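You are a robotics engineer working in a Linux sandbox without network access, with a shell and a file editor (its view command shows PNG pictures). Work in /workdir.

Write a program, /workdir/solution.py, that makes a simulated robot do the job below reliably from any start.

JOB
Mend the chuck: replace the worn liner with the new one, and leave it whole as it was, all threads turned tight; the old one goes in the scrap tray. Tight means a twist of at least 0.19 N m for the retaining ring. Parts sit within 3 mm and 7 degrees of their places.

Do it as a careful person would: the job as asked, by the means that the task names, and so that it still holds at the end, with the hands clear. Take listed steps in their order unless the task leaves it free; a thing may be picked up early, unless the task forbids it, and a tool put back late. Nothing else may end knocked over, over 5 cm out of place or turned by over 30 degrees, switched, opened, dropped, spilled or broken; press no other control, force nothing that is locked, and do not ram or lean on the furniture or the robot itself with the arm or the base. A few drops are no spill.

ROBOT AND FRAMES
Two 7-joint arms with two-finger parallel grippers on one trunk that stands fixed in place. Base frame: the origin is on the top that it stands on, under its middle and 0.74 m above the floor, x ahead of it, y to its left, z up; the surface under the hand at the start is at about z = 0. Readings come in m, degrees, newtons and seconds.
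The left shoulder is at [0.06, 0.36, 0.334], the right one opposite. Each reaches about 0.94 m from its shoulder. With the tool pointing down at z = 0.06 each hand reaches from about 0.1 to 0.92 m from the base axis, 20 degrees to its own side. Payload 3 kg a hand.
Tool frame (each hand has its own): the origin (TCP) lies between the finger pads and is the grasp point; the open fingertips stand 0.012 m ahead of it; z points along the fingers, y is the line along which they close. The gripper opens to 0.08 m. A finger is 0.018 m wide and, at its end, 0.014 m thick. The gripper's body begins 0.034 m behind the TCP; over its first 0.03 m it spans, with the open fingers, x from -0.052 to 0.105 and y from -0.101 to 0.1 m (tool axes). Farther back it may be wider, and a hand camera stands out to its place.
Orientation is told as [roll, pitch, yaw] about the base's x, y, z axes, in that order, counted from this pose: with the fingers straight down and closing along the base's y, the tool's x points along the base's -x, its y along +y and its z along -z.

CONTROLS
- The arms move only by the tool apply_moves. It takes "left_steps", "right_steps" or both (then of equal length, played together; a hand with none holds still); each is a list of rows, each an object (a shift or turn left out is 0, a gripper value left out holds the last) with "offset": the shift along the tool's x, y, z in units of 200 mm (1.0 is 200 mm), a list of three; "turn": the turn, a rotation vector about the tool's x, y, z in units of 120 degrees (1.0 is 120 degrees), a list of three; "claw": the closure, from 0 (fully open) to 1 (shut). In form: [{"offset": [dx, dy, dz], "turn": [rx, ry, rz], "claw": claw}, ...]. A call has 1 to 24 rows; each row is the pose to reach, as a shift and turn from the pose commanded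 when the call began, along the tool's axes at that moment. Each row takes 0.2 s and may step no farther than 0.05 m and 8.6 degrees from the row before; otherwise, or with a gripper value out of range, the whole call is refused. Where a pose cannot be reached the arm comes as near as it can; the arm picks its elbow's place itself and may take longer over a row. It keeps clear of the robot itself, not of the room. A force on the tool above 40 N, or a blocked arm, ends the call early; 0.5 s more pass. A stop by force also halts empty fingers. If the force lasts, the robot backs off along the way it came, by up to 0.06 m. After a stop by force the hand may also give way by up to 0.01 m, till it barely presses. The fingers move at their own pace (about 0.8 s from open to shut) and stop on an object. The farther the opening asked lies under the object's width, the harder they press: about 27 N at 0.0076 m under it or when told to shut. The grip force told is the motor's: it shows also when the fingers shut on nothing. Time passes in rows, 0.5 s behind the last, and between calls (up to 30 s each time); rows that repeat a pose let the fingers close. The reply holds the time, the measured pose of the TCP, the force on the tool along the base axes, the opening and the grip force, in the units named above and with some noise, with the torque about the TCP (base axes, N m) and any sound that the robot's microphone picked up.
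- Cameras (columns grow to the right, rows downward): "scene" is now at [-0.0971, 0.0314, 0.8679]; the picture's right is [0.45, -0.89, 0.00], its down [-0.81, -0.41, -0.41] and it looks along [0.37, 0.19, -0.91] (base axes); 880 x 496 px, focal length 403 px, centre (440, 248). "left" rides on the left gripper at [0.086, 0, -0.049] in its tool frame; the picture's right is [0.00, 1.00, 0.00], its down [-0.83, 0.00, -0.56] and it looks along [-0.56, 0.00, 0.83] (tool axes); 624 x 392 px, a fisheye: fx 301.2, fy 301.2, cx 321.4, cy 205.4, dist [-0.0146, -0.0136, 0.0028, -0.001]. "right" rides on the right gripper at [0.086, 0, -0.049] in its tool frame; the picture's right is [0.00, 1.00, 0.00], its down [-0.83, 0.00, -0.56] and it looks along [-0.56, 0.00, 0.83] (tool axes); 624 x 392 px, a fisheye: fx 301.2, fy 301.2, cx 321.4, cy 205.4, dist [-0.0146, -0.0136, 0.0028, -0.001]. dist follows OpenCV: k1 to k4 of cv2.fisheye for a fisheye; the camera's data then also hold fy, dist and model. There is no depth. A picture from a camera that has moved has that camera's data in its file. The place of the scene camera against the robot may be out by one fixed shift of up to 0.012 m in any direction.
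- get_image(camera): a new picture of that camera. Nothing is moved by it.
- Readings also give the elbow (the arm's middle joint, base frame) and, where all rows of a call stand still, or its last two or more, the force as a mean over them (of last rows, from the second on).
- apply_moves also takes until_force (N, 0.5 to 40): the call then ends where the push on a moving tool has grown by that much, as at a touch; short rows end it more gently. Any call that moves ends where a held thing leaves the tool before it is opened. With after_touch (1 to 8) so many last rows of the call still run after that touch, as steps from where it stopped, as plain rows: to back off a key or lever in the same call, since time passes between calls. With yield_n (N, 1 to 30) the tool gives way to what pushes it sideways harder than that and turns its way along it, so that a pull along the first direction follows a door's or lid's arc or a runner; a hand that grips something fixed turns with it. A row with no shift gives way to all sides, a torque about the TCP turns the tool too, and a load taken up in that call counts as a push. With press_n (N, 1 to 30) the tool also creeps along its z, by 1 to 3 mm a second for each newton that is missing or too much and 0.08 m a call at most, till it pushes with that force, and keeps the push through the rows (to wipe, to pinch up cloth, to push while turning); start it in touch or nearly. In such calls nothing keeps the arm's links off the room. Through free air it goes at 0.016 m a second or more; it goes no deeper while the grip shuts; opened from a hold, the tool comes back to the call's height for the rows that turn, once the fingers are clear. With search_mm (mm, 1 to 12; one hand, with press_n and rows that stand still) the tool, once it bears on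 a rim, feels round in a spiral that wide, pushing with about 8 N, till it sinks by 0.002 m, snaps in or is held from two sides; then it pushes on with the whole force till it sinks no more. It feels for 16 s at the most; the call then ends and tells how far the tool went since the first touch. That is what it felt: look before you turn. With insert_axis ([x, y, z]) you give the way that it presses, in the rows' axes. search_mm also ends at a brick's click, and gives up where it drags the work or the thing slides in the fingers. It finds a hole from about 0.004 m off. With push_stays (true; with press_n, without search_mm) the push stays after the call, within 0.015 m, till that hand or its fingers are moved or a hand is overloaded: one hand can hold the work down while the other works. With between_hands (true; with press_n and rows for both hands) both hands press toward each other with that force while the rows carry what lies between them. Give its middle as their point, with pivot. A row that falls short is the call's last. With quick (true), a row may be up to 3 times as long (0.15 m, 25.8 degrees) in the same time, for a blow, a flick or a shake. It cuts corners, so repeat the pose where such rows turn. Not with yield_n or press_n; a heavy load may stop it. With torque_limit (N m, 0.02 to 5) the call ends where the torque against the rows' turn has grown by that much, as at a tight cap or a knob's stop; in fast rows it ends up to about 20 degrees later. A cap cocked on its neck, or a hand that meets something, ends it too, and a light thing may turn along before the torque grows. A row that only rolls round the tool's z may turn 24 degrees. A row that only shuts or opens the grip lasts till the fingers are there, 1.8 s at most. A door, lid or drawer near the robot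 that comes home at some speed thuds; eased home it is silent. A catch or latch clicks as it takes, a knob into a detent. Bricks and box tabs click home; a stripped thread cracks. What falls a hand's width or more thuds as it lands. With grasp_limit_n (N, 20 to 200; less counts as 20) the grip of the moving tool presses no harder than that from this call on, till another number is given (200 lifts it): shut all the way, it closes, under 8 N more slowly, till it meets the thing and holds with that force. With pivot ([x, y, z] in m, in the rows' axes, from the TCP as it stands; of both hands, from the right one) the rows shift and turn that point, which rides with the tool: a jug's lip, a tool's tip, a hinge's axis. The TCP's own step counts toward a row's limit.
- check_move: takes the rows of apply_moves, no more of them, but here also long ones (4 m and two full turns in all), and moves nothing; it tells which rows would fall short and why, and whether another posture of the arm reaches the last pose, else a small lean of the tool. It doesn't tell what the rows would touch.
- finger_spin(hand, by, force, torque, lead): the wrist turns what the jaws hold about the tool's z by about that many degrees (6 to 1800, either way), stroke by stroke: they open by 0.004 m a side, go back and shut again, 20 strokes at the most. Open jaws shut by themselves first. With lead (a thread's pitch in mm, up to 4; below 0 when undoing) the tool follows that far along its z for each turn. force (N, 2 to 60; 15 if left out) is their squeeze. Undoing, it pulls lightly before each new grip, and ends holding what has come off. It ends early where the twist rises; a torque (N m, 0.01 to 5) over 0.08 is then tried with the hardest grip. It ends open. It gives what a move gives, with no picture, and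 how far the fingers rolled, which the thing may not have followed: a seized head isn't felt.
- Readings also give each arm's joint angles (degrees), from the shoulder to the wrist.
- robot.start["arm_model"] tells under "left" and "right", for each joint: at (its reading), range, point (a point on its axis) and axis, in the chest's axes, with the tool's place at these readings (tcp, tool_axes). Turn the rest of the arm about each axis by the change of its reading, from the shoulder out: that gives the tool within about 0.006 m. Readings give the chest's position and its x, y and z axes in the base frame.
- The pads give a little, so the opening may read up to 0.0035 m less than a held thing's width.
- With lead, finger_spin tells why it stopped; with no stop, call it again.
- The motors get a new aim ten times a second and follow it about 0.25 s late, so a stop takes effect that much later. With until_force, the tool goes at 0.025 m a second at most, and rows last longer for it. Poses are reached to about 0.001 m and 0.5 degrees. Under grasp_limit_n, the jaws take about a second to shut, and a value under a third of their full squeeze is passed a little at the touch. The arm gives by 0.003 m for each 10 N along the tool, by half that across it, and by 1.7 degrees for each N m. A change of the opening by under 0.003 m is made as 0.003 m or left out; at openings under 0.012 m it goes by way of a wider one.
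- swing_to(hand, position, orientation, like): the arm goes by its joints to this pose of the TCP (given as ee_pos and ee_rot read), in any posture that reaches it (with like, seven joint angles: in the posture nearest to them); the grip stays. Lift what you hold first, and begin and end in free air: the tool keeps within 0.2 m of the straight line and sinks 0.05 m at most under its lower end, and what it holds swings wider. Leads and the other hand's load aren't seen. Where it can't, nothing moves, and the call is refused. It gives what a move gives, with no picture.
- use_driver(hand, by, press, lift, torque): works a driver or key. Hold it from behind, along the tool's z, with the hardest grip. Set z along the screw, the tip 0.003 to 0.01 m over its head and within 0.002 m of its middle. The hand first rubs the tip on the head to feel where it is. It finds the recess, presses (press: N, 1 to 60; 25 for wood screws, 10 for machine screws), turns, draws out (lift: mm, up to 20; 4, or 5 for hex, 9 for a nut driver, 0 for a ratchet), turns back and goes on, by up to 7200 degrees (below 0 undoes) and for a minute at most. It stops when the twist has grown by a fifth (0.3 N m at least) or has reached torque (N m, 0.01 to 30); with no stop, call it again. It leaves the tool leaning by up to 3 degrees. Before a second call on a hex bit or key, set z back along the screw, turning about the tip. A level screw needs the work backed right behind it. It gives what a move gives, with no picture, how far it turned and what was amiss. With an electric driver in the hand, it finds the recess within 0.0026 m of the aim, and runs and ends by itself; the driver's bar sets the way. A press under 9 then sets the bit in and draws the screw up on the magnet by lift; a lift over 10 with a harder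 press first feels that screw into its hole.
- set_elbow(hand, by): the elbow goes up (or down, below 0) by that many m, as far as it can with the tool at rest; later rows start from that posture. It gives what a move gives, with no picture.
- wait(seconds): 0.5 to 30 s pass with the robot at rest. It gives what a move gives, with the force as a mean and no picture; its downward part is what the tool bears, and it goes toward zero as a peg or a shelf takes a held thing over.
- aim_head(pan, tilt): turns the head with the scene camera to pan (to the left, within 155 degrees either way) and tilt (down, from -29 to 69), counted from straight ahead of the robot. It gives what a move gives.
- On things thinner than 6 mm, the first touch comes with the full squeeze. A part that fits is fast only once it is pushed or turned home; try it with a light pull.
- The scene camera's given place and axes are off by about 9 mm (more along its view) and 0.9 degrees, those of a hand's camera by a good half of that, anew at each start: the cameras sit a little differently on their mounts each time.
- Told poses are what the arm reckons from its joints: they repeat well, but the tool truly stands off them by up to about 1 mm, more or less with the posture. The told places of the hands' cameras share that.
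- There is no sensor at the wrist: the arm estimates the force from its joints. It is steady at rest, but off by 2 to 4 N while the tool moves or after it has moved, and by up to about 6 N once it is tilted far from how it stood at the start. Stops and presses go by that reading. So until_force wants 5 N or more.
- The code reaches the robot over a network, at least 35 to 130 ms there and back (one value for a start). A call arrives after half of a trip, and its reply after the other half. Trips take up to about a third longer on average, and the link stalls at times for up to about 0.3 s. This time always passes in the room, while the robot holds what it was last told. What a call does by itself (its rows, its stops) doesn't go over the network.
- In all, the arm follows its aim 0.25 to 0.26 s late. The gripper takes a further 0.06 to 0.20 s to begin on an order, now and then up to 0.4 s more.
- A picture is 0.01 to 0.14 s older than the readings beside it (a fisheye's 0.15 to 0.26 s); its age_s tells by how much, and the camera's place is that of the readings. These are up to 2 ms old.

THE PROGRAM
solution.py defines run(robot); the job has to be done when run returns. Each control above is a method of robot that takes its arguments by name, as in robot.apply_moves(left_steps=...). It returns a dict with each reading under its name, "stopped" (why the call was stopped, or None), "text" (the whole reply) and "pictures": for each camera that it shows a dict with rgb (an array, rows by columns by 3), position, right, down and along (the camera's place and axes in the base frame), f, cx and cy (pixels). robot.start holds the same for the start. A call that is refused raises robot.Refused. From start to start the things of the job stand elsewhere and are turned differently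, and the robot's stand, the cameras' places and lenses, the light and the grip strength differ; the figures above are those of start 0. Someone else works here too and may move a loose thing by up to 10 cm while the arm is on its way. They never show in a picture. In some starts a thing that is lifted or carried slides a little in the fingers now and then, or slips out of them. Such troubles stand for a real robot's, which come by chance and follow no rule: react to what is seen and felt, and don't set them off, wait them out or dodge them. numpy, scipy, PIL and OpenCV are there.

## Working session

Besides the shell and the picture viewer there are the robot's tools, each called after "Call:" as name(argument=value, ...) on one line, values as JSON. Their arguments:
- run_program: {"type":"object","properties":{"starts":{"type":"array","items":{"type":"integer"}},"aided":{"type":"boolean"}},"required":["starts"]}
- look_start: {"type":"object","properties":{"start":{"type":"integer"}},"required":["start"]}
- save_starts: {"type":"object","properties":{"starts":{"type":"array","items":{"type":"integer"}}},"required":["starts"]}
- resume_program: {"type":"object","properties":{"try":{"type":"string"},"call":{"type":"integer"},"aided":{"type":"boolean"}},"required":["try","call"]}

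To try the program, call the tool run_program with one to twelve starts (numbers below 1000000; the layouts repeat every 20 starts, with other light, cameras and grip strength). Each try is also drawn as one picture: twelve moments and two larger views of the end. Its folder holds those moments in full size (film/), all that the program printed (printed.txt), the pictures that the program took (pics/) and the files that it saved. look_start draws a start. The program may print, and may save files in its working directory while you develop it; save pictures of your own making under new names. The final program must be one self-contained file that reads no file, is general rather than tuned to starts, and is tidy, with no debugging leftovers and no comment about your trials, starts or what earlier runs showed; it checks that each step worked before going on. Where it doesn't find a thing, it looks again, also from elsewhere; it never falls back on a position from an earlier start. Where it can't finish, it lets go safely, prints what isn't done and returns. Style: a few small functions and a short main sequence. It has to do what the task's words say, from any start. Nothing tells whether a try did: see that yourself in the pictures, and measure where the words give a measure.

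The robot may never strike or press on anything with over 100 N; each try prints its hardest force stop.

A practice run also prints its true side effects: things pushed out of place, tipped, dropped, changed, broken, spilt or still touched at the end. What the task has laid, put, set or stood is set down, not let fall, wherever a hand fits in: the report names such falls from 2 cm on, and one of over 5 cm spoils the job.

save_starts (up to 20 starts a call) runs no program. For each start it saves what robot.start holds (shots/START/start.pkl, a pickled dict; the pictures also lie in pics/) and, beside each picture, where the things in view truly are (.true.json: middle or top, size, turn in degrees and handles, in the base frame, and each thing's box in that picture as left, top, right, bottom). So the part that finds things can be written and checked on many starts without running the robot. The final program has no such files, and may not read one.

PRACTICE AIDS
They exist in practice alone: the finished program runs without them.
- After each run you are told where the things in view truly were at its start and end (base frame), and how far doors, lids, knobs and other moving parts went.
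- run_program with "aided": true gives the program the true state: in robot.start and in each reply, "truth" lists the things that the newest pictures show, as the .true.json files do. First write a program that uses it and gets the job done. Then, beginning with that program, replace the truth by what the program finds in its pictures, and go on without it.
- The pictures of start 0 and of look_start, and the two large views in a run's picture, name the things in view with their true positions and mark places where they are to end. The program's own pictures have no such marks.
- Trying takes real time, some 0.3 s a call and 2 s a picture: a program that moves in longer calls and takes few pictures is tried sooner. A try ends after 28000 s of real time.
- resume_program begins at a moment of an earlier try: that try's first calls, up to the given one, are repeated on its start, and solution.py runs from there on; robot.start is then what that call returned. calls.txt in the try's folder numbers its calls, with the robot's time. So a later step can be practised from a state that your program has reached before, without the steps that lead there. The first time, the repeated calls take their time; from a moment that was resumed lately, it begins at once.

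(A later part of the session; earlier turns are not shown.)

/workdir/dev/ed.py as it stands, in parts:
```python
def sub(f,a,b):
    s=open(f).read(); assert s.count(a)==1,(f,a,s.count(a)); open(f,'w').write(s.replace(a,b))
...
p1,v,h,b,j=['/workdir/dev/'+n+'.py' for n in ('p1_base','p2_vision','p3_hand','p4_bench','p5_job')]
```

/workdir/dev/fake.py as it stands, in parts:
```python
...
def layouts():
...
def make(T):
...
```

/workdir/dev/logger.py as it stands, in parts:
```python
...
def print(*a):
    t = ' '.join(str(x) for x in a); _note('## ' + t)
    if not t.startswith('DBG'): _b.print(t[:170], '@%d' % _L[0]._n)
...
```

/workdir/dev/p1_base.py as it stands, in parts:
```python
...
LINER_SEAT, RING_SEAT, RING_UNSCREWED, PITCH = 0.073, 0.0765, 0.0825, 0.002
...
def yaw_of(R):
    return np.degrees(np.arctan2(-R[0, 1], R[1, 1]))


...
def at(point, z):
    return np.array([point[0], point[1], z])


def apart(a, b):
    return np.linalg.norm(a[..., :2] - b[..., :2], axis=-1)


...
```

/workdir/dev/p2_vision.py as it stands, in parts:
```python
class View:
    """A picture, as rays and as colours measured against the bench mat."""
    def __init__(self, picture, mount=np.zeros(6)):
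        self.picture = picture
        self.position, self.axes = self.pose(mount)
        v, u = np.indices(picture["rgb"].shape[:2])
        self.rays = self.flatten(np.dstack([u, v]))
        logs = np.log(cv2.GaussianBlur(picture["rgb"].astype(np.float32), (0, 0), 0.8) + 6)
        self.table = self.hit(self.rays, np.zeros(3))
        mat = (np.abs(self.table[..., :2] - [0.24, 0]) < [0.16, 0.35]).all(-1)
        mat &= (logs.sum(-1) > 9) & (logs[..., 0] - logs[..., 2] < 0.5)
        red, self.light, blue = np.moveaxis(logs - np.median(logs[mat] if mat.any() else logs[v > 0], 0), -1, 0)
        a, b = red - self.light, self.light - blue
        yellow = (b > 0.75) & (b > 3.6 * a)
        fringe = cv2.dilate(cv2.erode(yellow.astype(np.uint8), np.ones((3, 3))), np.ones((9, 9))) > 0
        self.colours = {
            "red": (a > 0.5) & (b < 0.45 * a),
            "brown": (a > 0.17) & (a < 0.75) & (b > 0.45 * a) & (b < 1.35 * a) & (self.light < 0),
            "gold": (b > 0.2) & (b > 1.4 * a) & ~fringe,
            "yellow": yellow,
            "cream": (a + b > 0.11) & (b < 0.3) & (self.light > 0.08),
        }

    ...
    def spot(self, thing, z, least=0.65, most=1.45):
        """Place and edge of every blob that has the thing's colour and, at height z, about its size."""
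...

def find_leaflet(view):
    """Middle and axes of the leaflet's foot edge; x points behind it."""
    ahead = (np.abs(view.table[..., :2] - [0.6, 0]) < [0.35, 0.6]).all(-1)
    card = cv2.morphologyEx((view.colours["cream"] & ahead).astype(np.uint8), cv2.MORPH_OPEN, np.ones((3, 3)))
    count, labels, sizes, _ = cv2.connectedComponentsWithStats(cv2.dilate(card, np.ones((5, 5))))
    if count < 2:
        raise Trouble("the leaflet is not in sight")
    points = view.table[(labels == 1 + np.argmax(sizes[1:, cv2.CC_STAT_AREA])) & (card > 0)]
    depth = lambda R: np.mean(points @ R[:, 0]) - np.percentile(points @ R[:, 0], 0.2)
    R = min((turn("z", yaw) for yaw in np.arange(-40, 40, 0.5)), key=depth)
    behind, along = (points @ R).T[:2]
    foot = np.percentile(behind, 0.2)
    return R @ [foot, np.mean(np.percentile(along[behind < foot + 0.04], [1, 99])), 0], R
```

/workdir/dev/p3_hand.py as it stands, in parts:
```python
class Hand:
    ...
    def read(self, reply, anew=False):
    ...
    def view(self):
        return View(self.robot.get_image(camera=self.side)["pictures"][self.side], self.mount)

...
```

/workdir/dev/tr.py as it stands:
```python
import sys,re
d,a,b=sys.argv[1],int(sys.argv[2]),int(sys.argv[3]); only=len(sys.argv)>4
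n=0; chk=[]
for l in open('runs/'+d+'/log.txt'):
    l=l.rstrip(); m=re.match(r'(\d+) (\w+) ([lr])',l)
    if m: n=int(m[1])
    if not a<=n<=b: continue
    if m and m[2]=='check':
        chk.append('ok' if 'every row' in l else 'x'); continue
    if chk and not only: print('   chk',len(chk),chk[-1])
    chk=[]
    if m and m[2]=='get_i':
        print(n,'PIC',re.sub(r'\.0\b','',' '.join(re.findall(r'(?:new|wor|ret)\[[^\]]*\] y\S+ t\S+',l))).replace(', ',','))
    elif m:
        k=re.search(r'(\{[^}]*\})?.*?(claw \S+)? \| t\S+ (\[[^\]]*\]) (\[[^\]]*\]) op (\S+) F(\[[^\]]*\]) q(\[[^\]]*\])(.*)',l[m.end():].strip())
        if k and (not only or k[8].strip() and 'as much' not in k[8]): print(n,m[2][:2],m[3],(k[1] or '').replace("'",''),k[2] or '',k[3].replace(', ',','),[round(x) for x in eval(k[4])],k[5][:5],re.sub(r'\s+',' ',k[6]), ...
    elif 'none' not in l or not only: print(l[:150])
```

View /tmp/a.png

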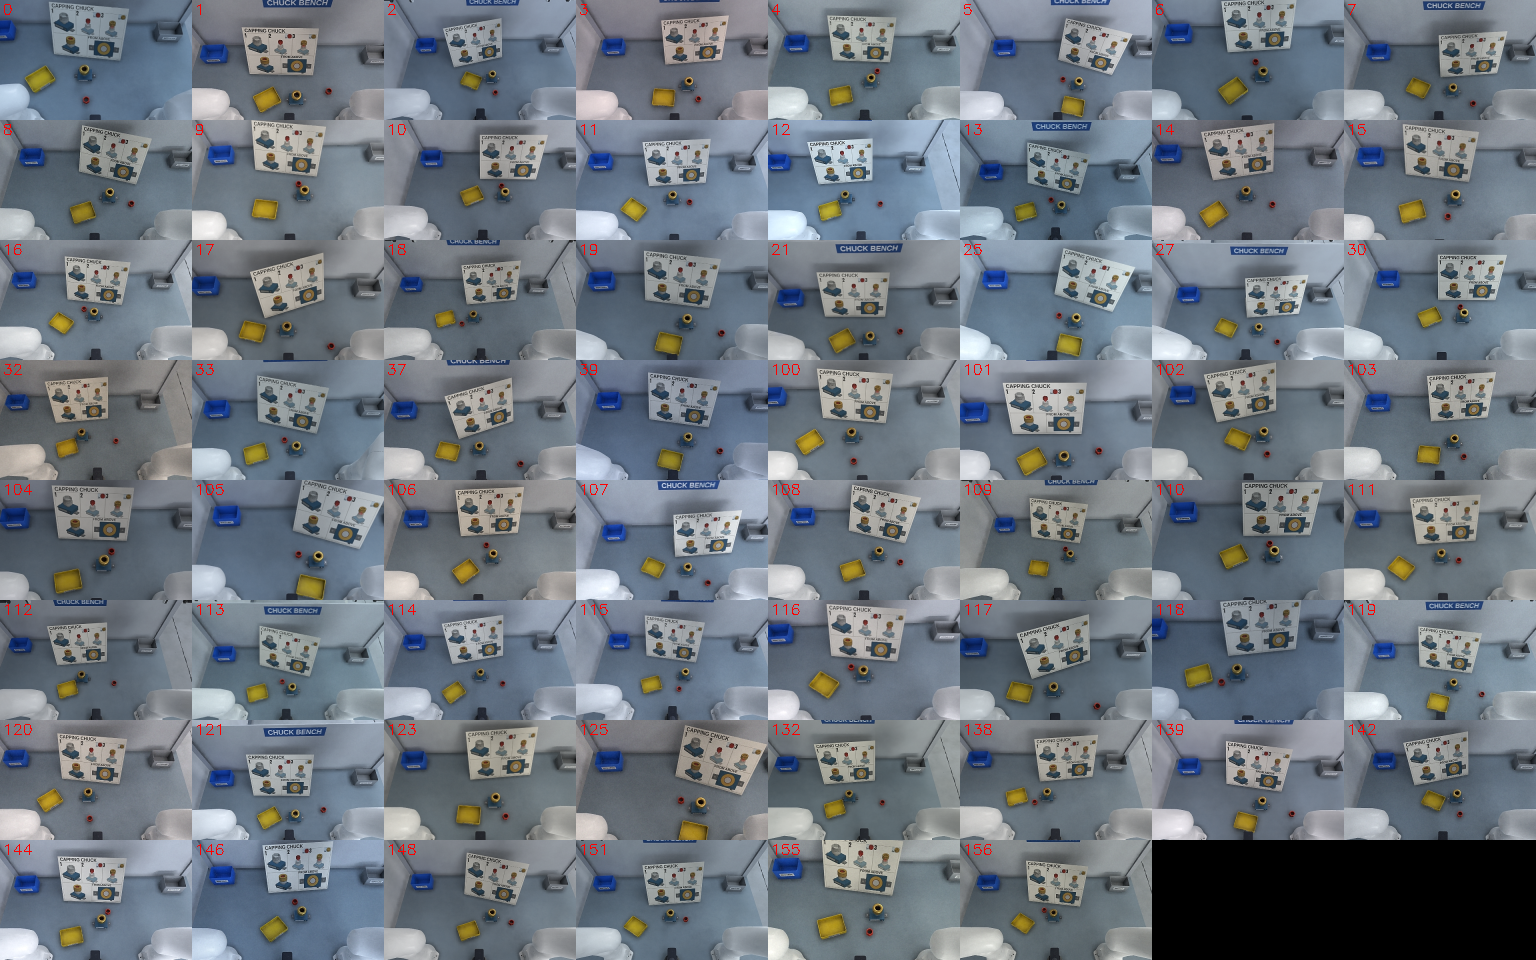

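```bash
cd /workdir; cat > dev/scn2.py <<'E'
import pickle,sys,glob
exec(open('/workdir/dev/fake.py').read().split("if __name__")[0])
L=layouts()
F={}
for f in sorted(glob.glob('/workdir/runs/*/shot006.pkl')):
    F[int(f.split('start')[1].split('/')[0])]=f
for k,f in sorted(F.items()):
    s=pickle.load(open(f,'rb'))
    if s['cam']!='scene': continue
    b=make(L[k%20]); v=View(s['pic'])
    logs=np.log(cv2.GaussianBlur(s['pic']["rgb"].astype(np.float32), (0, 0), 0.8) + 6)
    warm=logs[...,0]-logs[...,2]
    q=(v.table-b.leaflet[0])@b.leaflet[1]
    d=v.table-b.chuck
    reg=(d[...,0]>0.04)&(d[...,0]<0.33)&(np.abs(d[...,1])<0.4)
    card=(q[...,0]>0.025)&(q[...,0]<0.06)&(np.abs(q[...,1])<0.16)
    mat=reg&((q[...,0]<-0.025)|(np.abs(q[...,1])>0.26))
    w0=np.median(warm[mat])
    print(k,'foot',(b.leaflet[0]-b.chuck)[:2].round(2),round(yaw_of(b.leaflet[1])),'card warm %.2f light %.2f'%(np.percentile(warm[card],60)-w0,np.percentile(v.light[card],60)),'cream on card %.2f on mat %.3f'%(v.colours['cream'][card].mean(),v.colours['cream'][mat].mean()),'mat light',np.percentile(v.light[mat],[1,50,99]).round(2), [np.round(p[:2]-b.chuck[:2],3).tolist() for p,e in sorted(v.spot(b.ring,RING_SEAT),key=lambda x:x[0][0])][:2])
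E
python3 dev/scn2.py
```

```text
0 foot [ 0.13 -0.01] -7 card warm 0.26 light 0.17 cream on card 0.52 on mat 0.002 mat light [-0.49 -0.11  0.07] [[0.015, 0.007], [0.157, -0.105]]
1 foot [0.17 0.09] -1 card warm 0.23 light -0.12 cream on card 0.34 on mat 0.005 mat light [-0.82  0.03  0.21] [[0.007, -0.007], [0.199, -0.014]]
2 foot [0.16 0.1 ] 14 card warm 0.25 light 0.00 cream on card 0.39 on mat 0.000 mat light [-0.39  0.03  0.18] [[0.006, -0.0], [0.201, 0.218]]
3 foot [ 0.19 -0.05] 5 card warm 0.24 light -0.02 cream on card 0.38 on mat 0.004 mat light [-0.23 -0.05  0.21] [[-0.004, -0.018], [0.226, -0.166]]
4 foot [0.17 0.07] -3 card warm 0.24 light 0.31 cream on card 0.68 on mat 0.000 mat light [-1.04 -0.02  0.18] [[0.018, -0.004], [0.215, -0.041]]
5 foot [ 0.15 -0.07] -19 card warm 0.24 light 0.05 cream on card 0.36 on mat 0.007 mat light [-0.54 -0.06  0.26] [[-0.003, -0.011], [0.143, -0.179]]
6 foot [0.2  0.01] 5 card warm 0.26 light 0.37 cream on card 0.60 on mat 0.000 mat light [-1.19 -0.01  0.2 ] [[0.008, 0.002], [0.248, -0.084]]
7 foot [ 0.13 -0.13] 4 card warm 0.23 light 0.02 cream on card 0.32 on mat 0.006 mat light [-0.28 -0.07  0.23] [[0.002, 0.008], [0.163, -0.214]]
8 foot [0.16 0.01] -15 card warm 0.23 light -0.17 cream on card 0.34 on mat 0.000 mat light [-0.34 -0.08  0.17] [[0.004, 0.004], [0.162, -0.094]]
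9 foot [0.18 0.11] -9 card warm 0.23 light 0.26 cream on card 0.70 on mat 0.000 mat light [-1.25  0.04  0.2 ] [[0.019, -0.007], [0.209, 0.003]]
10 foot [ 0.15 -0.04] 0 card warm 0.24 light 0.36 cream on card 0.72 on mat 0.027 mat light [-1.25 -0.07  0.61] [[0.015, -0.027], [0.195, -0.172]]
11 foot [ 0.13 -0.04] 4 card warm 0.25 light -0.10 cream on card 0.33 on mat 0.004 mat light [-0.27 -0.06  0.14] [[-0.01, -0.013], [0.149, -0.145]]
12 foot [0.15 0.01] 5 card warm 0.26 light -0.02 cream on card 0.38 on mat 0.017 mat light [-0.33 -0.06  0.41] [[-0.001, 0.023], [0.182, -0.063]]
13 foot [0.17 0.06] -15 card warm 0.25 light 0.34 cream on card 0.57 on mat 0.000 mat light [-1.05 -0.02  0.2 ] [[0.017, 0.004], [0.191, -0.041]]
14 foot [0.16 0.02] 11 card warm 0.24 light 0.29 cream on card 0.59 on mat 0.000 mat light [-0.39 -0.02  0.16] [[0.013, 0.004], [0.213, -0.071]]
15 foot [0.16 0.11] -8 card warm 0.24 light -0.20 cream on card 0.25 on mat 0.000 mat light [-0.36  0.01  0.17] [[-0.013, 0.003], [0.16, 0.008]]
16 foot [ 0.13 -0.  ] -7 card warm 0.24 light 0.20 cream on card 0.57 on mat 0.001 mat light [-1.36 -0.08  0.16] [[0.018, 0.004], [0.157, -0.102]]
17 foot [ 0.16 -0.06] 20 card warm 0.24 light 0.37 cream on card 0.50 on mat 0.000 mat light [-0.32 -0.    0.17] [[0.012, -0.002], [0.196, 0.055]]
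18 foot [ 0.16 -0.15] 7 card warm 0.23 light 0.30 cream on card 0.46 on mat 0.002 mat light [-0.31 -0.05  0.11] [[0.007, -0.007], [0.202, -0.251]]
19 foot [0.15 0.05] -9 card warm 0.23 light 0.15 cream on card 0.41 on mat 0.000 mat light [-0.4  -0.01  0.19] [[0.011, 0.003], [0.165, -0.044]]
21 foot [0.17 0.09] -1 card warm 0.24 light -0.02 cream on card 0.31 on mat 0.012 mat light [-0.44  0.01  0.27] [[-0.003, 0.004], [0.193, 0.002]]
25 foot [ 0.15 -0.07] -19 card warm 0.24 light 0.26 cream on card 0.55 on mat 0.000 mat light [-1.08 -0.04  0.2 ] [[0.02, 0.018], [0.164, -0.152]]
27 foot [ 0.13 -0.13] 4 card warm 0.23 light 0.04 cream on card 0.34 on mat 0.003 mat light [-0.33 -0.1   0.22] [[0.003, 0.017], [0.169, -0.206]]
30 foot [ 0.15 -0.04] 0 card warm 0.24 light 0.26 cream on card 0.47 on mat 0.015 mat light [-1.45 -0.09  0.47] [[0.005, -0.016], [0.182, -0.156]]
32 foot [0.15 0.01] 5 card warm 0.24 light 0.33 cream on card 0.70 on mat 0.000 mat light [-0.41 -0.04  0.04] [[0.017, -0.004], [0.203, -0.091]]
33 foot [0.17 0.06] -15 card warm 0.24 light 0.24 cream on card 0.56 on mat 0.000 mat light [-1.01 -0.01  0.17] [[0.015, -0.01], [0.189, -0.054]]
37 foot [ 0.16 -0.06] 20 card warm 0.24 light 0.33 cream on card 0.48 on mat 0.000 mat light [-0.3  -0.    0.17] [[0.013, -0.005], [0.193, 0.055]]
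39 foot [0.15 0.05] -9 card warm 0.25 light 0.21 cream on card 0.63 on mat 0.000 mat light [-0.54 -0.03  0.17] [[0.024, -0.009], [0.185, -0.062]]
100 foot [ 0.13 -0.01] -7 card warm 0.23 light -0.11 cream on card 0.34 on mat 0.010 mat light [-0.38 -0.05  0.22] [[0.001, 0.016], [0.146, -0.096]]
101 foot [0.17 0.09] -1 card warm 0.23 light 0.01 cream on card 0.35 on mat 0.007 mat light [-0.8   0.04  0.21] [[0.007, -0.001], [0.204, -0.004]]
102 foot [0.16 0.1 ] 14 card warm 0.24 light 0.26 cream on card 0.48 on mat 0.000 mat light [-0.39 -0.01  0.15] [[0.009, -0.004], [0.208, 0.21]]
103 foot [ 0.19 -0.05] 5 card warm 0.23 light 0.32 cream on card 0.76 on mat 0.000 mat light [-0.49 -0.01  0.21] [[0.016, -0.004], [0.254, -0.158]]
104 foot [0.17 0.07] -3 card warm 0.24 light -0.08 cream on card 0.34 on mat 0.000 mat light [-1.   -0.03  0.17] [[0.003, -0.001], [0.198, -0.037]]
105 foot [ 0.15 -0.07] -19 card warm 0.24 light 0.21 cream on card 0.62 on mat 0.007 mat light [-1.19 -0.08  0.39] [[0.025, -0.024], [0.172, -0.196]]
106 foot [0.2  0.01] 5 card warm 0.23 light -0.12 cream on card 0.32 on mat 0.000 mat light [-0.94 -0.09  0.15] [[-0.004, 0.009], [0.228, -0.075]]
107 foot [ 0.13 -0.13] 4 card warm 0.24 light 0.21 cream on card 0.42 on mat 0.016 mat light [-0.27 -0.06  0.62] [[0.004, -0.013], [0.172, -0.242]]
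108 foot [0.16 0.01] -15 card warm 0.24 light 0.25 cream on card 0.68 on mat 0.000 mat light [-0.62 -0.05  0.19] [[0.017, -0.005], [0.177, -0.106]]
109 foot [0.18 0.11] -9 card warm 0.24 light 0.30 cream on card 0.56 on mat 0.000 mat light [-1.3  -0.    0.17] [[0.008, -0.014], [0.195, -0.008]]
110 foot [ 0.15 -0.04] 0 card warm 0.24 light 0.16 cream on card 0.41 on mat 0.003 mat light [-1.5  -0.1   0.19] [[0.005, -0.005], [0.183, -0.141]]
111 foot [ 0.13 -0.04] 4 card warm 0.23 light -0.05 cream on card 0.39 on mat 0.006 mat light [-0.26 -0.06  0.14] [[0.003, -0.017], [0.163, -0.15]]
112 foot [0.15 0.01] 5 card warm 0.24 light -0.07 cream on card 0.36 on mat 0.000 mat light [-0.31 -0.06  0.03] [[0.001, -0.0], [0.184, -0.089]]
113 foot [0.17 0.06] -15 card warm 0.24 light -0.11 cream on card 0.32 on mat 0.000 mat light [-0.75 -0.01  0.2 ] [[0.004, 0.012], [0.177, -0.033]]
114 foot [0.16 0.02] 11 card warm 0.26 light 0.37 cream on card 0.72 on mat 0.000 mat light [-0.43 -0.01  0.15] [[0.019, -0.011], [0.221, 0.12]]
115 foot [0.16 0.11] -8 card warm 0.23 light 0.18 cream on card 0.61 on mat 0.000 mat light [-0.57  0.02  0.18] [[0.024, -0.009], [0.203, -0.007]]
116 foot [ 0.13 -0.  ] -7 card warm 0.25 light 0.33 cream on card 0.54 on mat 0.000 mat light [-1.23 -0.07  0.15] [[0.011, -0.005], [0.154, -0.112]]
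117 foot [ 0.16 -0.06] 20 card warm 0.24 light 0.34 cream on card 0.48 on mat 0.000 mat light [-0.3  -0.02  0.16] [[0.01, 0.006], [0.192, 0.065]]
118 foot [ 0.16 -0.15] 7 card warm 0.25 light 0.25 cream on card 0.66 on mat 0.000 mat light [-0.41 -0.09  0.12] [[0.018, 0.0], [0.213, -0.243]]
119 foot [0.15 0.05] -9 card warm 0.23 light -0.13 cream on card 0.28 on mat 0.000 mat light [-0.26 -0.01  0.21] [[-0.011, -0.003], [0.144, -0.053]]
120 foot [ 0.13 -0.01] -7 card warm 0.23 light 0.27 cream on card 0.55 on mat 0.000 mat light [-0.43 -0.09  0.08] [[0.011, -0.008], [0.155, -0.122]]
121 foot [0.17 0.09] -1 card warm 0.24 light -0.14 cream on card 0.31 on mat 0.005 mat light [-0.72  0.01  0.21] [[0.006, -0.006], [0.201, -0.01]]
123 foot [ 0.19 -0.05] 5 card warm 0.23 light 0.32 cream on card 0.71 on mat 0.000 mat light [-0.33 -0.05  0.19] [[0.018, -0.003], [0.25, -0.148]]
125 foot [ 0.15 -0.07] -19 card warm 0.23 light -0.04 cream on card 0.33 on mat 0.011 mat light [-0.25 -0.07  0.47] [[-0.015, -0.012], [0.128, -0.179]]
132 foot [0.15 0.01] 5 card warm 0.24 light 0.32 cream on card 0.52 on mat 0.002 mat light [-0.37 -0.07  0.02] [[0.009, 0.004], [0.194, -0.086]]
138 foot [ 0.16 -0.15] 7 card warm 0.23 light 0.23 cream on card 0.69 on mat 0.000 mat light [-0.41 -0.12  0.09] [[0.02, 0.005], [0.213, -0.236]]
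139 foot [0.15 0.05] -9 card warm 0.24 light -0.10 cream on card 0.34 on mat 0.000 mat light [-0.29 -0.02  0.17] [[0.001, -0.005], [0.156, -0.056]]
142 foot [0.16 0.1 ] 14 card warm 0.25 light -0.07 cream on card 0.37 on mat 0.001 mat light [-0.31 -0.02  0.16] [[-0.001, -0.016], [0.189, 0.188]]
144 foot [0.17 0.07] -3 card warm 0.25 light 0.31 cream on card 0.62 on mat 0.000 mat light [-1.03 -0.03  0.17] [[0.016, 0.005], [0.213, -0.031]]
146 foot [0.2  0.01] 5 card warm 0.26 light 0.31 cream on card 0.68 on mat 0.000 mat light [-1.2  -0.05  0.17] [[0.016, 0.005], [0.25, -0.078]]
148 foot [0.16 0.01] -15 card warm 0.23 light 0.22 cream on card 0.54 on mat 0.000 mat light [-0.49 -0.08  0.18] [[0.013, 0.005], [0.175, -0.092]]
151 foot [ 0.13 -0.04] 4 card warm 0.23 light 0.19 cream on card 0.43 on mat 0.000 mat light [-0.43 -0.06  0.15] [[0.01, 0.004], [0.17, -0.125]]
155 foot [0.16 0.11] -8 card warm 0.23 light 0.24 cream on card 0.70 on mat 0.003 mat light [-0.5  -0.01  0.17] [[0.019, 0.015], [0.2, 0.02]]
156 foot [ 0.13 -0.  ] -7 card warm 0.23 light 0.31 cream on card 0.56 on mat 0.001 mat light [-1.2  -0.05  0.14] [[0.015, 0.011], [0.154, -0.097]]
```

```bash
cd /workdir; cat dev/ed.py; cat > /tmp/e.py <<'E'
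exec(open('/workdir/dev/ed.py').read())
sub(v,'''"cream": (a + b > 0.11) & (b < 0.3) & (self.light > 0.08),''','''"cream": (a + b > 0.16) & (a + b < 0.36) & (self.light > 0),''')
sub(v,'''def find_leaflet(view):
    """Middle and axes of the leaflet's foot edge; x points behind it."""
    ahead = (np.abs(view.table[..., :2] - [0.6, 0]) < [0.35, 0.6]).all(-1)
''','''def find_leaflet(view, chuck):
    """Middle and axes of the foot edge of the leaflet, which stands behind the chuck; x points behind it."""
    ahead = (np.abs(view.table - chuck - [0.2, 0, 0]) < [0.16, 0.42, 1]).all(-1)
''')
E
python3 /tmp/e.py; cat > dev/scn2.py <<'E'
import pickle,sys,glob
exec(open('/workdir/dev/fake.py').read().split("if __name__")[0])
L=layouts()
F={}
for f in sorted(glob.glob('/workdir/runs/*/shot006.pkl')):
    F[int(f.split('start')[1].split('/')[0])]=f
E=[];tiles=[]
for k,f in sorted(F.items()):
    s=pickle.load(open(f,'rb'))
    if s['cam']!='scene': continue
    b=make(L[k%20]); v=View(s['pic'])
    c=at(min((p for p,e in v.spot(b.ring,RING_SEAT)),key=lambda p:p[0]),0)
    p,R=find_leaflet(v,c)
    e=(p-(c-b.chuck)-b.leaflet[0])@b.leaflet[1]
    E.append([k,*(e[:2]*1000),yaw_of(R)-yaw_of(b.leaflet[1]),apart(c,b.chuck)*1000])
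    im=s['pic']['rgb'].copy(); im[v.colours['cream']]=(255,0,255)
    im=cv2.resize(im[40:340,200:680],(192,120),interpolation=cv2.INTER_AREA).copy()
    cv2.putText(im,str(k),(2,14),0,0.5,(255,0,0),1)
    tiles.append(im)
while len(tiles)%8: tiles.append(tiles[0]*0)
cv2.imwrite('/tmp/a.png',np.vstack([np.hstack(tiles[i:i+8]) for i in range(0,len(tiles),8)])[...,::-1])
E=np.array(E); print(np.percentile(E,[0,10,50,90,100],axis=0).round(1))
E
python3 dev/scn2.py
```

```text
def sub(f,a,b):
    s=open(f).read(); assert s.count(a)==1,(f,a,s.count(a)); open(f,'w').write(s.replace(a,b))
def cut(f,a,b,new):
    s=open(f).read(); i=s.index(a); k=s.index(b,i) if b else len(s); open(f,'w').write(s[:i]+new+s[k:])
p1,v,h,b,j=['/workdir/dev/'+n+'.py' for n in ('p1_base','p2_vision','p3_hand','p4_bench','p5_job')]
[[ 0.000e+00 -4.800e+00 -1.270e+01 -1.500e+00  8.000e-01]
 [ 6.100e+00 -1.000e-01 -7.100e+00 -5.000e-01  7.000e+00]
 [ 1.025e+02  2.700e+00  9.000e-01  0.000e+00  1.600e+01]
 [ 1.417e+02  4.800e+00  6.300e+00  1.000e+00  2.320e+01]
 [ 1.560e+02  9.300e+00  1.160e+01  1.500e+00  3.440e+01]]
```

View /tmp/a.png

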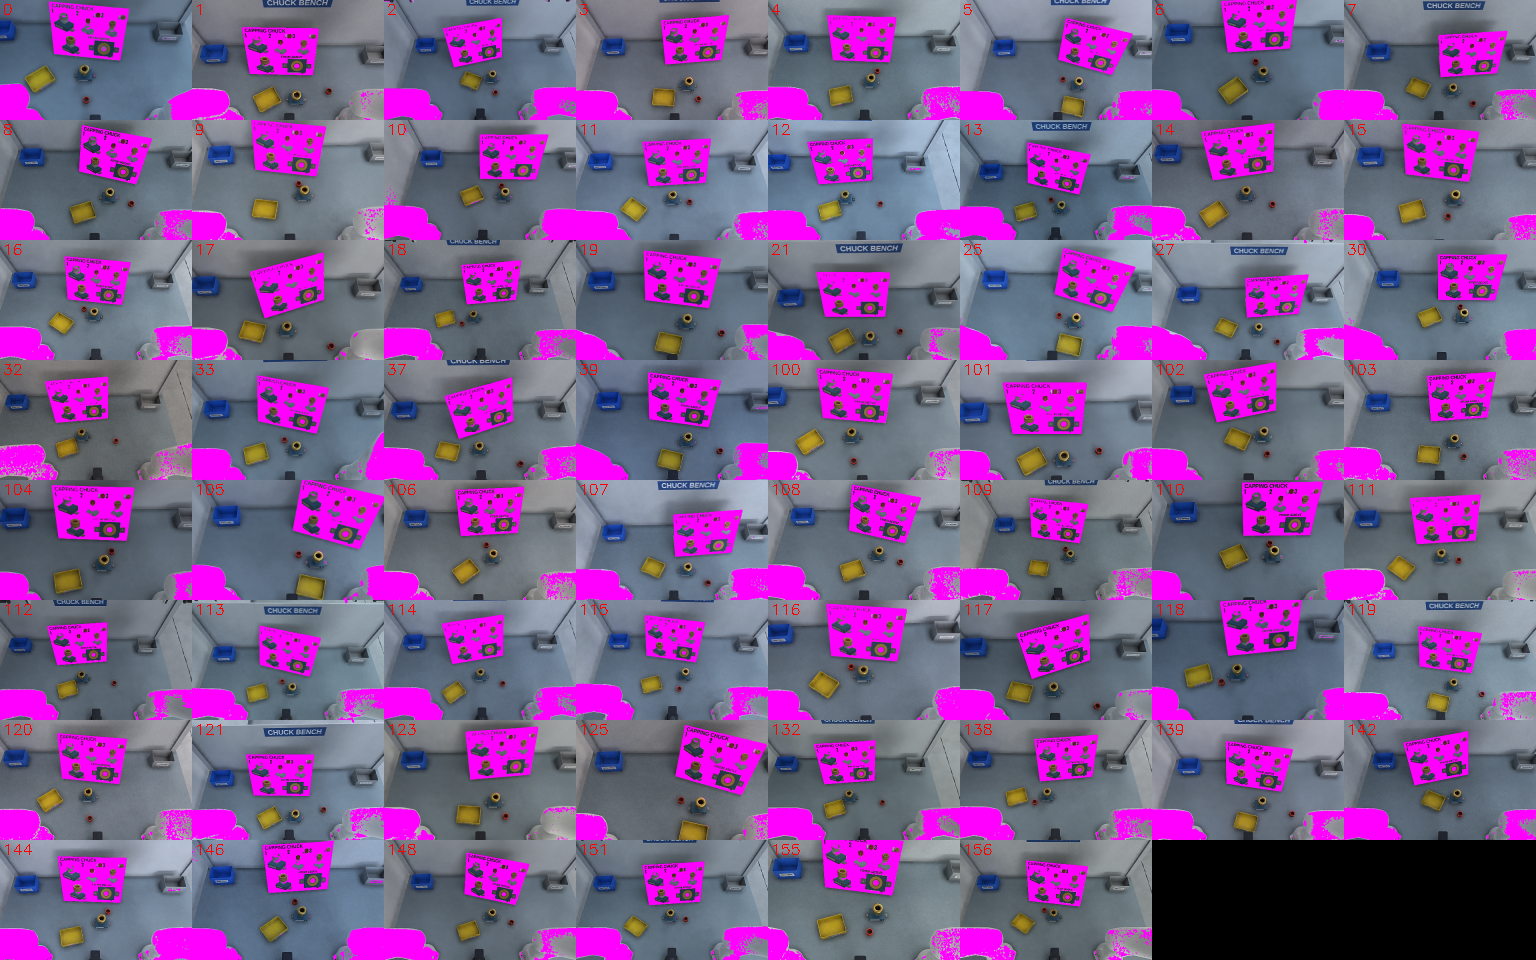

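```bash
cd /workdir; cat runs/036_start142/printed.txt; python3 dev/tr.py 036_start142 100 200 | cut -c1-200
```

```text
take_ring_off: DROP ring @86
take_ring_off: DROP ring @112
scrap_worn_liner: DROP worn liner @135
scrap_worn_liner: the scrap tray is nowhere to be seen @201
scrap_worn_liner: the fingers met something on their way to the worn liner @220
scrap_worn_liner: the fingers met something on their way to the worn liner @231
scrap_worn_liner: the scrap tray is nowhere to be seen @294
scrap_worn_liner: the fingers met something on their way to the worn liner @313
not done: scrap_worn_liner, fit_new_liner, screw_ring_on @317
100 ap l   [0.3302,-0.0902,0.0856] [0, 0, 167] 0.075 [ 0 0 -1] [ 41 22 17 132 -14 28 -124] 
101 ap l  claw 1.00 [0.3302,-0.0901,0.0855] [0, 0, 167] 0.055 [ 0 0 -1] [ 41 22 17 132 -14 28 -124] 
102 ap l   [0.3272,-0.09,0.0856] [0, 0, -178] 0.055 [-6 1 1] [ 43 22 15 132 -12 27 -111] 
103 ap l {until_force: 10}  [0.3276,-0.0901,0.0856] [0, 0, -178] 0.055 [-3 -1 0] [ 43 22 15 132 -12 28 -110]  STOP 3 (left hand): F changed by as much as was asked
104 ap l {until_force: 5}  [0.3276,-0.0901,0.0856] [0, 0, -178] 0.055 [-6 -1 1] [ 43 22 15 132 -12 28 -110] 
105 ap l  claw 0.05 [0.3276,-0.09,0.0856] [0, 0, -178] 0.075 [ 0 -1 1] [ 43 22 15 132 -12 27 -110] 
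106 ap l   [0.3297,-0.0905,0.086] [0, 0, 167] 0.075 [ 0 -1 -1] [ 40 22 18 132 -15 28 -123] 
107 ap l  claw 1.00 [0.3298,-0.0903,0.0858] [0, 0, 167] 0.055 [ 0 -1 -1] [ 40 22 18 132 -15 28 -123] 
108 ap l   [0.3301,-0.0903,0.0858] [0, 0, -162] 0.055 [1 0 0] [ 45 22 13 132 -10 27 -96] 
109 ap l {until_force: 10}  [0.3302,-0.0905,0.1106] [0, 0, -162] 0.055 [ 0 0 -3] [ 44 18 14 132 -9 30 -97] 
110 ap l {until_force: 18}  [0.3302,-0.0906,0.111] [0, 0, -162] 0.055 [ 0 0 -3] [ 44 18 14 132 -9 30 -97] 
   chk 1 ok
112 ap l  claw 0.00 [0.3378,-0.1547,0.1151] [0, 0, -156] 0.080 [ 0 0 -1] [ 48 25 14 120 -10 36 -88] 
## take_ring_off: DROP ring
113 ap l  claw 0.03 [0.3374,-0.1546,0.1151] [0, 0, -157] 0.080 [ 0 0 -1] [ 48 25 14 120 -10 36 -88] 
   chk 1 ok
115 ap l   [0.3387,-0.1543,0.1198] [0, 0, -105] 0.080 [ 0 0 -2] [ 58 24 4 120 -3 36 -42] 
116 PIC new[0.21,-0.113,0.013] y-5 t0 ret[0.352,-0.213,0.015] y68 t180 wor[0.33,-0.09,0.073] y-89 t0
   LOOK ring [ 0.3531 -0.2145  0.0145] yaw-177.2 lean180 moved 61.7
   chk 1 ok
118 ap l   [0.33,-0.0898,0.1502] [0, 0, 147] 0.080 [ 1 -1 -1] [ 34 14 24 132 -10 35 -147] 
119 PIC new[0.21,-0.113,0.013] y-5 t0 ret[0.352,-0.213,0.015] y68 t180 wor[0.33,-0.09,0.073] y-89 t0
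   chk 1 ok
121 ap l   [0.3304,-0.09,0.1501] [0, 0, -103] 0.080 [0 1 0] [ 50 13 9 132 -4 35 -41] 
122 PIC new[0.21,-0.113,0.013] y-5 t0 ret[0.352,-0.213,0.015] y68 t180 wor[0.33,-0.09,0.073] y-89 t0
   chk 1 ok
124 ap l   [0.3303,-0.0896,0.15] [0, 0, 7] 0.080 [0 0 0] [ 61 12 -2 133 1 35 66] 
125 PIC new[0.21,-0.113,0.013] y-5 t0 ret[0.352,-0.213,0.015] y68 t180 wor[0.33,-0.09,0.073] y-89 t0
   SURVEY worn liner [ 0.3307 -0.0907  0.0727] yaw31.0 lean0
   chk 1 ok
127 ap l  claw 0.26 [0.3304,-0.0906,0.15] [0, 0, 7] 0.058 [0 1 0] [ 61 13 -2 132 1 35 66] 
128 ap l   [0.3309,-0.0906,0.1462] [0, 0, 2] 0.058 [0 0 0] [ 60 13 -1 132 0 34 61] 
129 ap l   [0.3295,-0.0905,0.1452] [0, 0, 2] 0.058 [1 0 0] [ 60 13 -1 133 0 34 61] 
130 ap l   [0.3296,-0.0906,0.1452] [0, 0, 2] 0.058 [1 0 0] [ 60 13 -1 133 0 34 61] 
131 ap l {until_force: 9}  [0.33,-0.0908,0.0905] [0, 0, 2] 0.058 [0 1 2] [ 62 20 -3 132 2 27 60] 
132 ap l  claw 1.00 [0.3301,-0.0907,0.0913] [0, 0, 2] 0.022 [-1 1 3] [ 62 20 -3 132 2 27 60] 
133 ap l {until_force: 15}  [0.33,-0.09,0.1106] [0, 0, 2] 0.022 [ 1 0 -1] [ 62 18 -3 133 2 30 60] 
   chk 1 ok
135 ap l  claw 0.00 [0.3188,-0.022,0.1164] [0, 0, 2] 0.079 [ 1 -2 1] [ 60 9 -4 145 2 26 57] 
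## scrap_worn_liner: DROP worn liner
136 ap l  claw 0.03 [0.319,-0.0223,0.1166] [0, 0, 2] 0.079 [ 1 -2 1] [ 60 9 -4 145 2 26 57] 
   chk 1 ok
138 ap l   [0.3168,-0.0218,0.12] [0, 0, -100] 0.079 [ 0 0 -1] [ 46 9 10 145 -3 26 -42] 
139 PIC new[0.21,-0.113,0.013] y-5 t0 ret[0.352,-0.213,0.015] y68 t180 wor[0.289,-0.025,0.013] y128 t0
   LOOK worn liner [ 0.2893 -0.0252  0.013 ] yaw7.8 lean0 moved 29.6
140 ap l   [0.3611,-0.1389,0.3297] [0, 0, -103] 0.079 [ 1 0 -1] [ 49 6 10 111 -1 63 -43] 
   chk 1 ok
144 ap r  claw 0.26 [0.3608,-0.0408,0.3304] [0, 0, 92] 0.058 [2 0 1] [ 45 -19 2 139 0 60 -46] 
145 ap r   [0.2896,-0.0246,0.0782] [0, 0, 158] 0.058 [ 2 1 -1] [ 39 10 15 155 -10 16 -95] 
146 ap r   [0.2896,-0.0245,0.0781] [0, 0, 157] 0.058 [ 2 1 -1] [ 39 10 15 154 -10 16 -95] 
147 PIC new[0.21,-0.113,0.013] y-5 t0 ret[0.352,-0.213,0.015] y68 t180 wor[0.289,-0.025,0.013] y128 t0
   LOOK worn liner [ 0.2889 -0.0256  0.013 ] yaw8.2 lean0 moved 0.7
148 ap r   [0.2896,-0.0246,0.0782] [0, 0, 157] 0.058 [ 2 1 -1] [ 39 10 15 155 -10 16 -95] 
149 ap r {until_force: 9}  [0.289,-0.0245,0.023] [0, 0, 158] 0.058 [0 0 0] [ 47 21 5 152 -15 7 -90] 
150 ap r  claw 1.00 [0.2892,-0.0223,0.0238] [-1, 0, 158] 0.025 [1 8 0] [ 47 21 5 152 -16 7 -91] 
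151 ap r {until_force: 15}  [0.2892,-0.0253,0.0433] [0, 0, 157] 0.025 [-2 2 -3] [ 44 17 8 153 -14 10 -92] 
   chk 1 ok
153 ap r   [0.3104,0.0643,0.0648] [0, 0, 150] 0.025 [ 1 1 -1] [ 47 21 11 138 -11 21 -82] 
154 PIC new[0.21,-0.113,0.013] y-5 t0 ret[0.352,-0.213,0.015] y68 t180 wor[0.31,0.063,0.054] y120 t1
   LOOK ring none
   LOOK new liner none
   LOOK scrap tray none
   chk 1 ok
156 ap r   [0.3111,0.0638,0.1195] [0, 0, 104] 0.025 [ 1 1 -3] [ 56 12 3 139 0 29 -44] 
157 PIC new[0.21,-0.113,0.013] y-5 t0 ret[0.352,-0.213,0.015] y68 t180 wor[0.31,0.064,0.109] y74 t1
   LOOK scrap tray none
   chk 1 ok
159 ap r   [0.3115,0.0635,0.1197] [0, 0, -126] 0.025 [ 2 2 -3] [ 38 13 20 139 -10 28 -168] 
160 PIC new[0.21,-0.113,0.013] y-5 t0 ret[0.352,-0.213,0.015] y68 t180 wor[0.313,0.063,0.11] y-156 t1
   LOOK scrap tray none
161 ap r   [0.3605,-0.0414,0.1453] [0, 0, 91] 0.025 [ 1 0 -2] [ 42 2 4 149 1 29 -46] 
162 ap r   [0.3603,-0.0414,0.33] [0, 0, 92] 0.025 [ 1 -1 -1] [ 47 -19 0 139 0 60 -45] 
164 ai r {pan: 0, tilt: 66}  [0.4803,-0.3603,0.5199] [0, 0, 0] 0.025 [ 0 2 -1] [ 0 -24 0 116 0 88 0] 
165 PIC new[0.21,-0.113,0.013] y-5 t0 ret[0.352,-0.213,0.015] y68 t180 wor[0.481,-0.36,0.51] y-30 t1
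   chk 1 ok
168 ap r   [0.3174,0.0495,0.1201] [0, 0, -10] 0.025 [ 0 0 -1] [ 60 11 -2 141 1 28 67] 
169 ap r   [0.3104,0.0631,0.1193] [0, 0, -25] 0.025 [ 2 0 -2] [ 63 12 -4 139 2 28 83] 
170 PIC new[0.21,-0.113,0.013] y-5 t0 ret[0.352,-0.213,0.015] y68 t180 wor[0.312,0.065,0.109] y-55 t1
   LOOK scrap tray none
   chk 1 ok
172 ap r   [0.2909,-0.1502,0.1194] [0, 0, -3] 0.025 [ 0 0 -1] [ 54 -12 -15 172 -9 20 51] 
173 PIC new[0.21,-0.113,0.013] y-5 t0 ret[0.352,-0.213,0.015] y68 t180 wor[0.292,-0.149,0.109] y-32 t1
   LOOK scrap tray none
   chk 1 ok
175 ap r   [0.2919,-0.151,0.1194] [0, 0, 146] 0.025 [ 0 1 -3] [ 76 -14 -42 171 -27 22 -86] 
176 ap r   [0.2913,-0.1501,0.1197] [0, 0, 177] 0.025 [ 1 1 -2] [ 83 -16 -50 170 -32 23 -113] 
177 PIC new[0.21,-0.113,0.013] y-5 t0 ret[0.352,-0.213,0.015] y68 t180 wor[0.292,-0.152,0.109] y147 t1
   LOOK scrap tray none
   chk 1 ok
179 ap r   [0.3548,-0.2493,0.1199] [0, 0, 30] 0.025 [ 2 1 -1] [ 46 -13 -31 171 -18 21 3] 
180 ap r   [0.3811,-0.2908,0.1195] [0, 0, -33] 0.025 [ 1 0 -1] [ 33 -10 -24 169 -11 20 52] 
181 PIC new[0.21,-0.113,0.013] y-5 t0 ret[0.352,-0.213,0.015] y68 t180 wor[0.383,-0.29,0.109] y-62 t1
   LOOK scrap tray none
   chk 1 ok
183 ap r   [0.3814,-0.2905,0.1204] [0, 0, 116] 0.025 [ 1 0 -1] [ 56 -13 -52 168 -28 22 -84] 
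184 ap r   [0.3816,-0.2909,0.1201] [0, 0, 147] 0.025 [ 1 0 -1] [ 63 -15 -60 167 -34 24 -112] 
185 PIC new[0.21,-0.113,0.013] y-5 t0 ret[0.352,-0.213,0.015] y68 t180 wor[0.381,-0.293,0.11] y118 t1
   LOOK scrap tray none
   chk 1 ok
187 ap r   [0.3809,0.0399,0.1199] [0, 0, 35] 0.025 [0 1 0] [ 90 19 -37 134 21 32 2] 
188 ap r   [0.3802,0.1098,0.1194] [0, 0, 11] 0.025 [-1 2 -2] [ 94 28 -38 122 28 38 26] 
189 PIC new[0.21,-0.113,0.013] y-5 t0 ret[0.352,-0.213,0.015] y68 t180 wor[0.381,0.111,0.109] y-19 t1
   LOOK scrap tray none
   chk 1 ok
191 ap r   [0.3809,0.1098,0.1203] [0, 0, 160] 0.025 [0 0 0] [ 68 23 -13 123 8 35 -109] 
192 ap r   [0.3807,0.11,0.1201] [0, 0, -169] 0.025 [ 1 -1 -2] [ 62 22 -6 124 4 34 -138] 
193 PIC new[0.21,-0.113,0.013] y-5 t0 ret[0.352,-0.213,0.015] y68 t180 wor[0.382,0.108,0.11] y161 t0
   LOOK scrap tray none
   chk 1 ok
195 ap r   [0.2452,0.0644,0.1195] [0, 0, 39] 0.025 [ 1 -2 1] [ 96 10 -28 145 10 26 20] 
196 ap r   [0.2303,0.0597,0.1192] [0, 0, 23] 0.025 [ 2 1 -2] [102 9 -33 146 11 26 37] 
197 PIC new[0.21,-0.113,0.013] y-5 t0 ret[0.352,-0.213,0.015] y68 t180 wor[0.231,0.061,0.109] y-7 t1
   LOOK scrap tray none
   chk 1 ok
199 ap r   [0.2312,0.0591,0.1192] [0, 0, 172] 0.025 [ 0 0 -2] [ 83 8 -15 147 4 26 -107] 
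200 ap r   [0.231,0.0592,0.1194] [0, 0, -157] 0.025 [ 1 1 -1] [ 78 8 -10 147 3 26 -137] 
```

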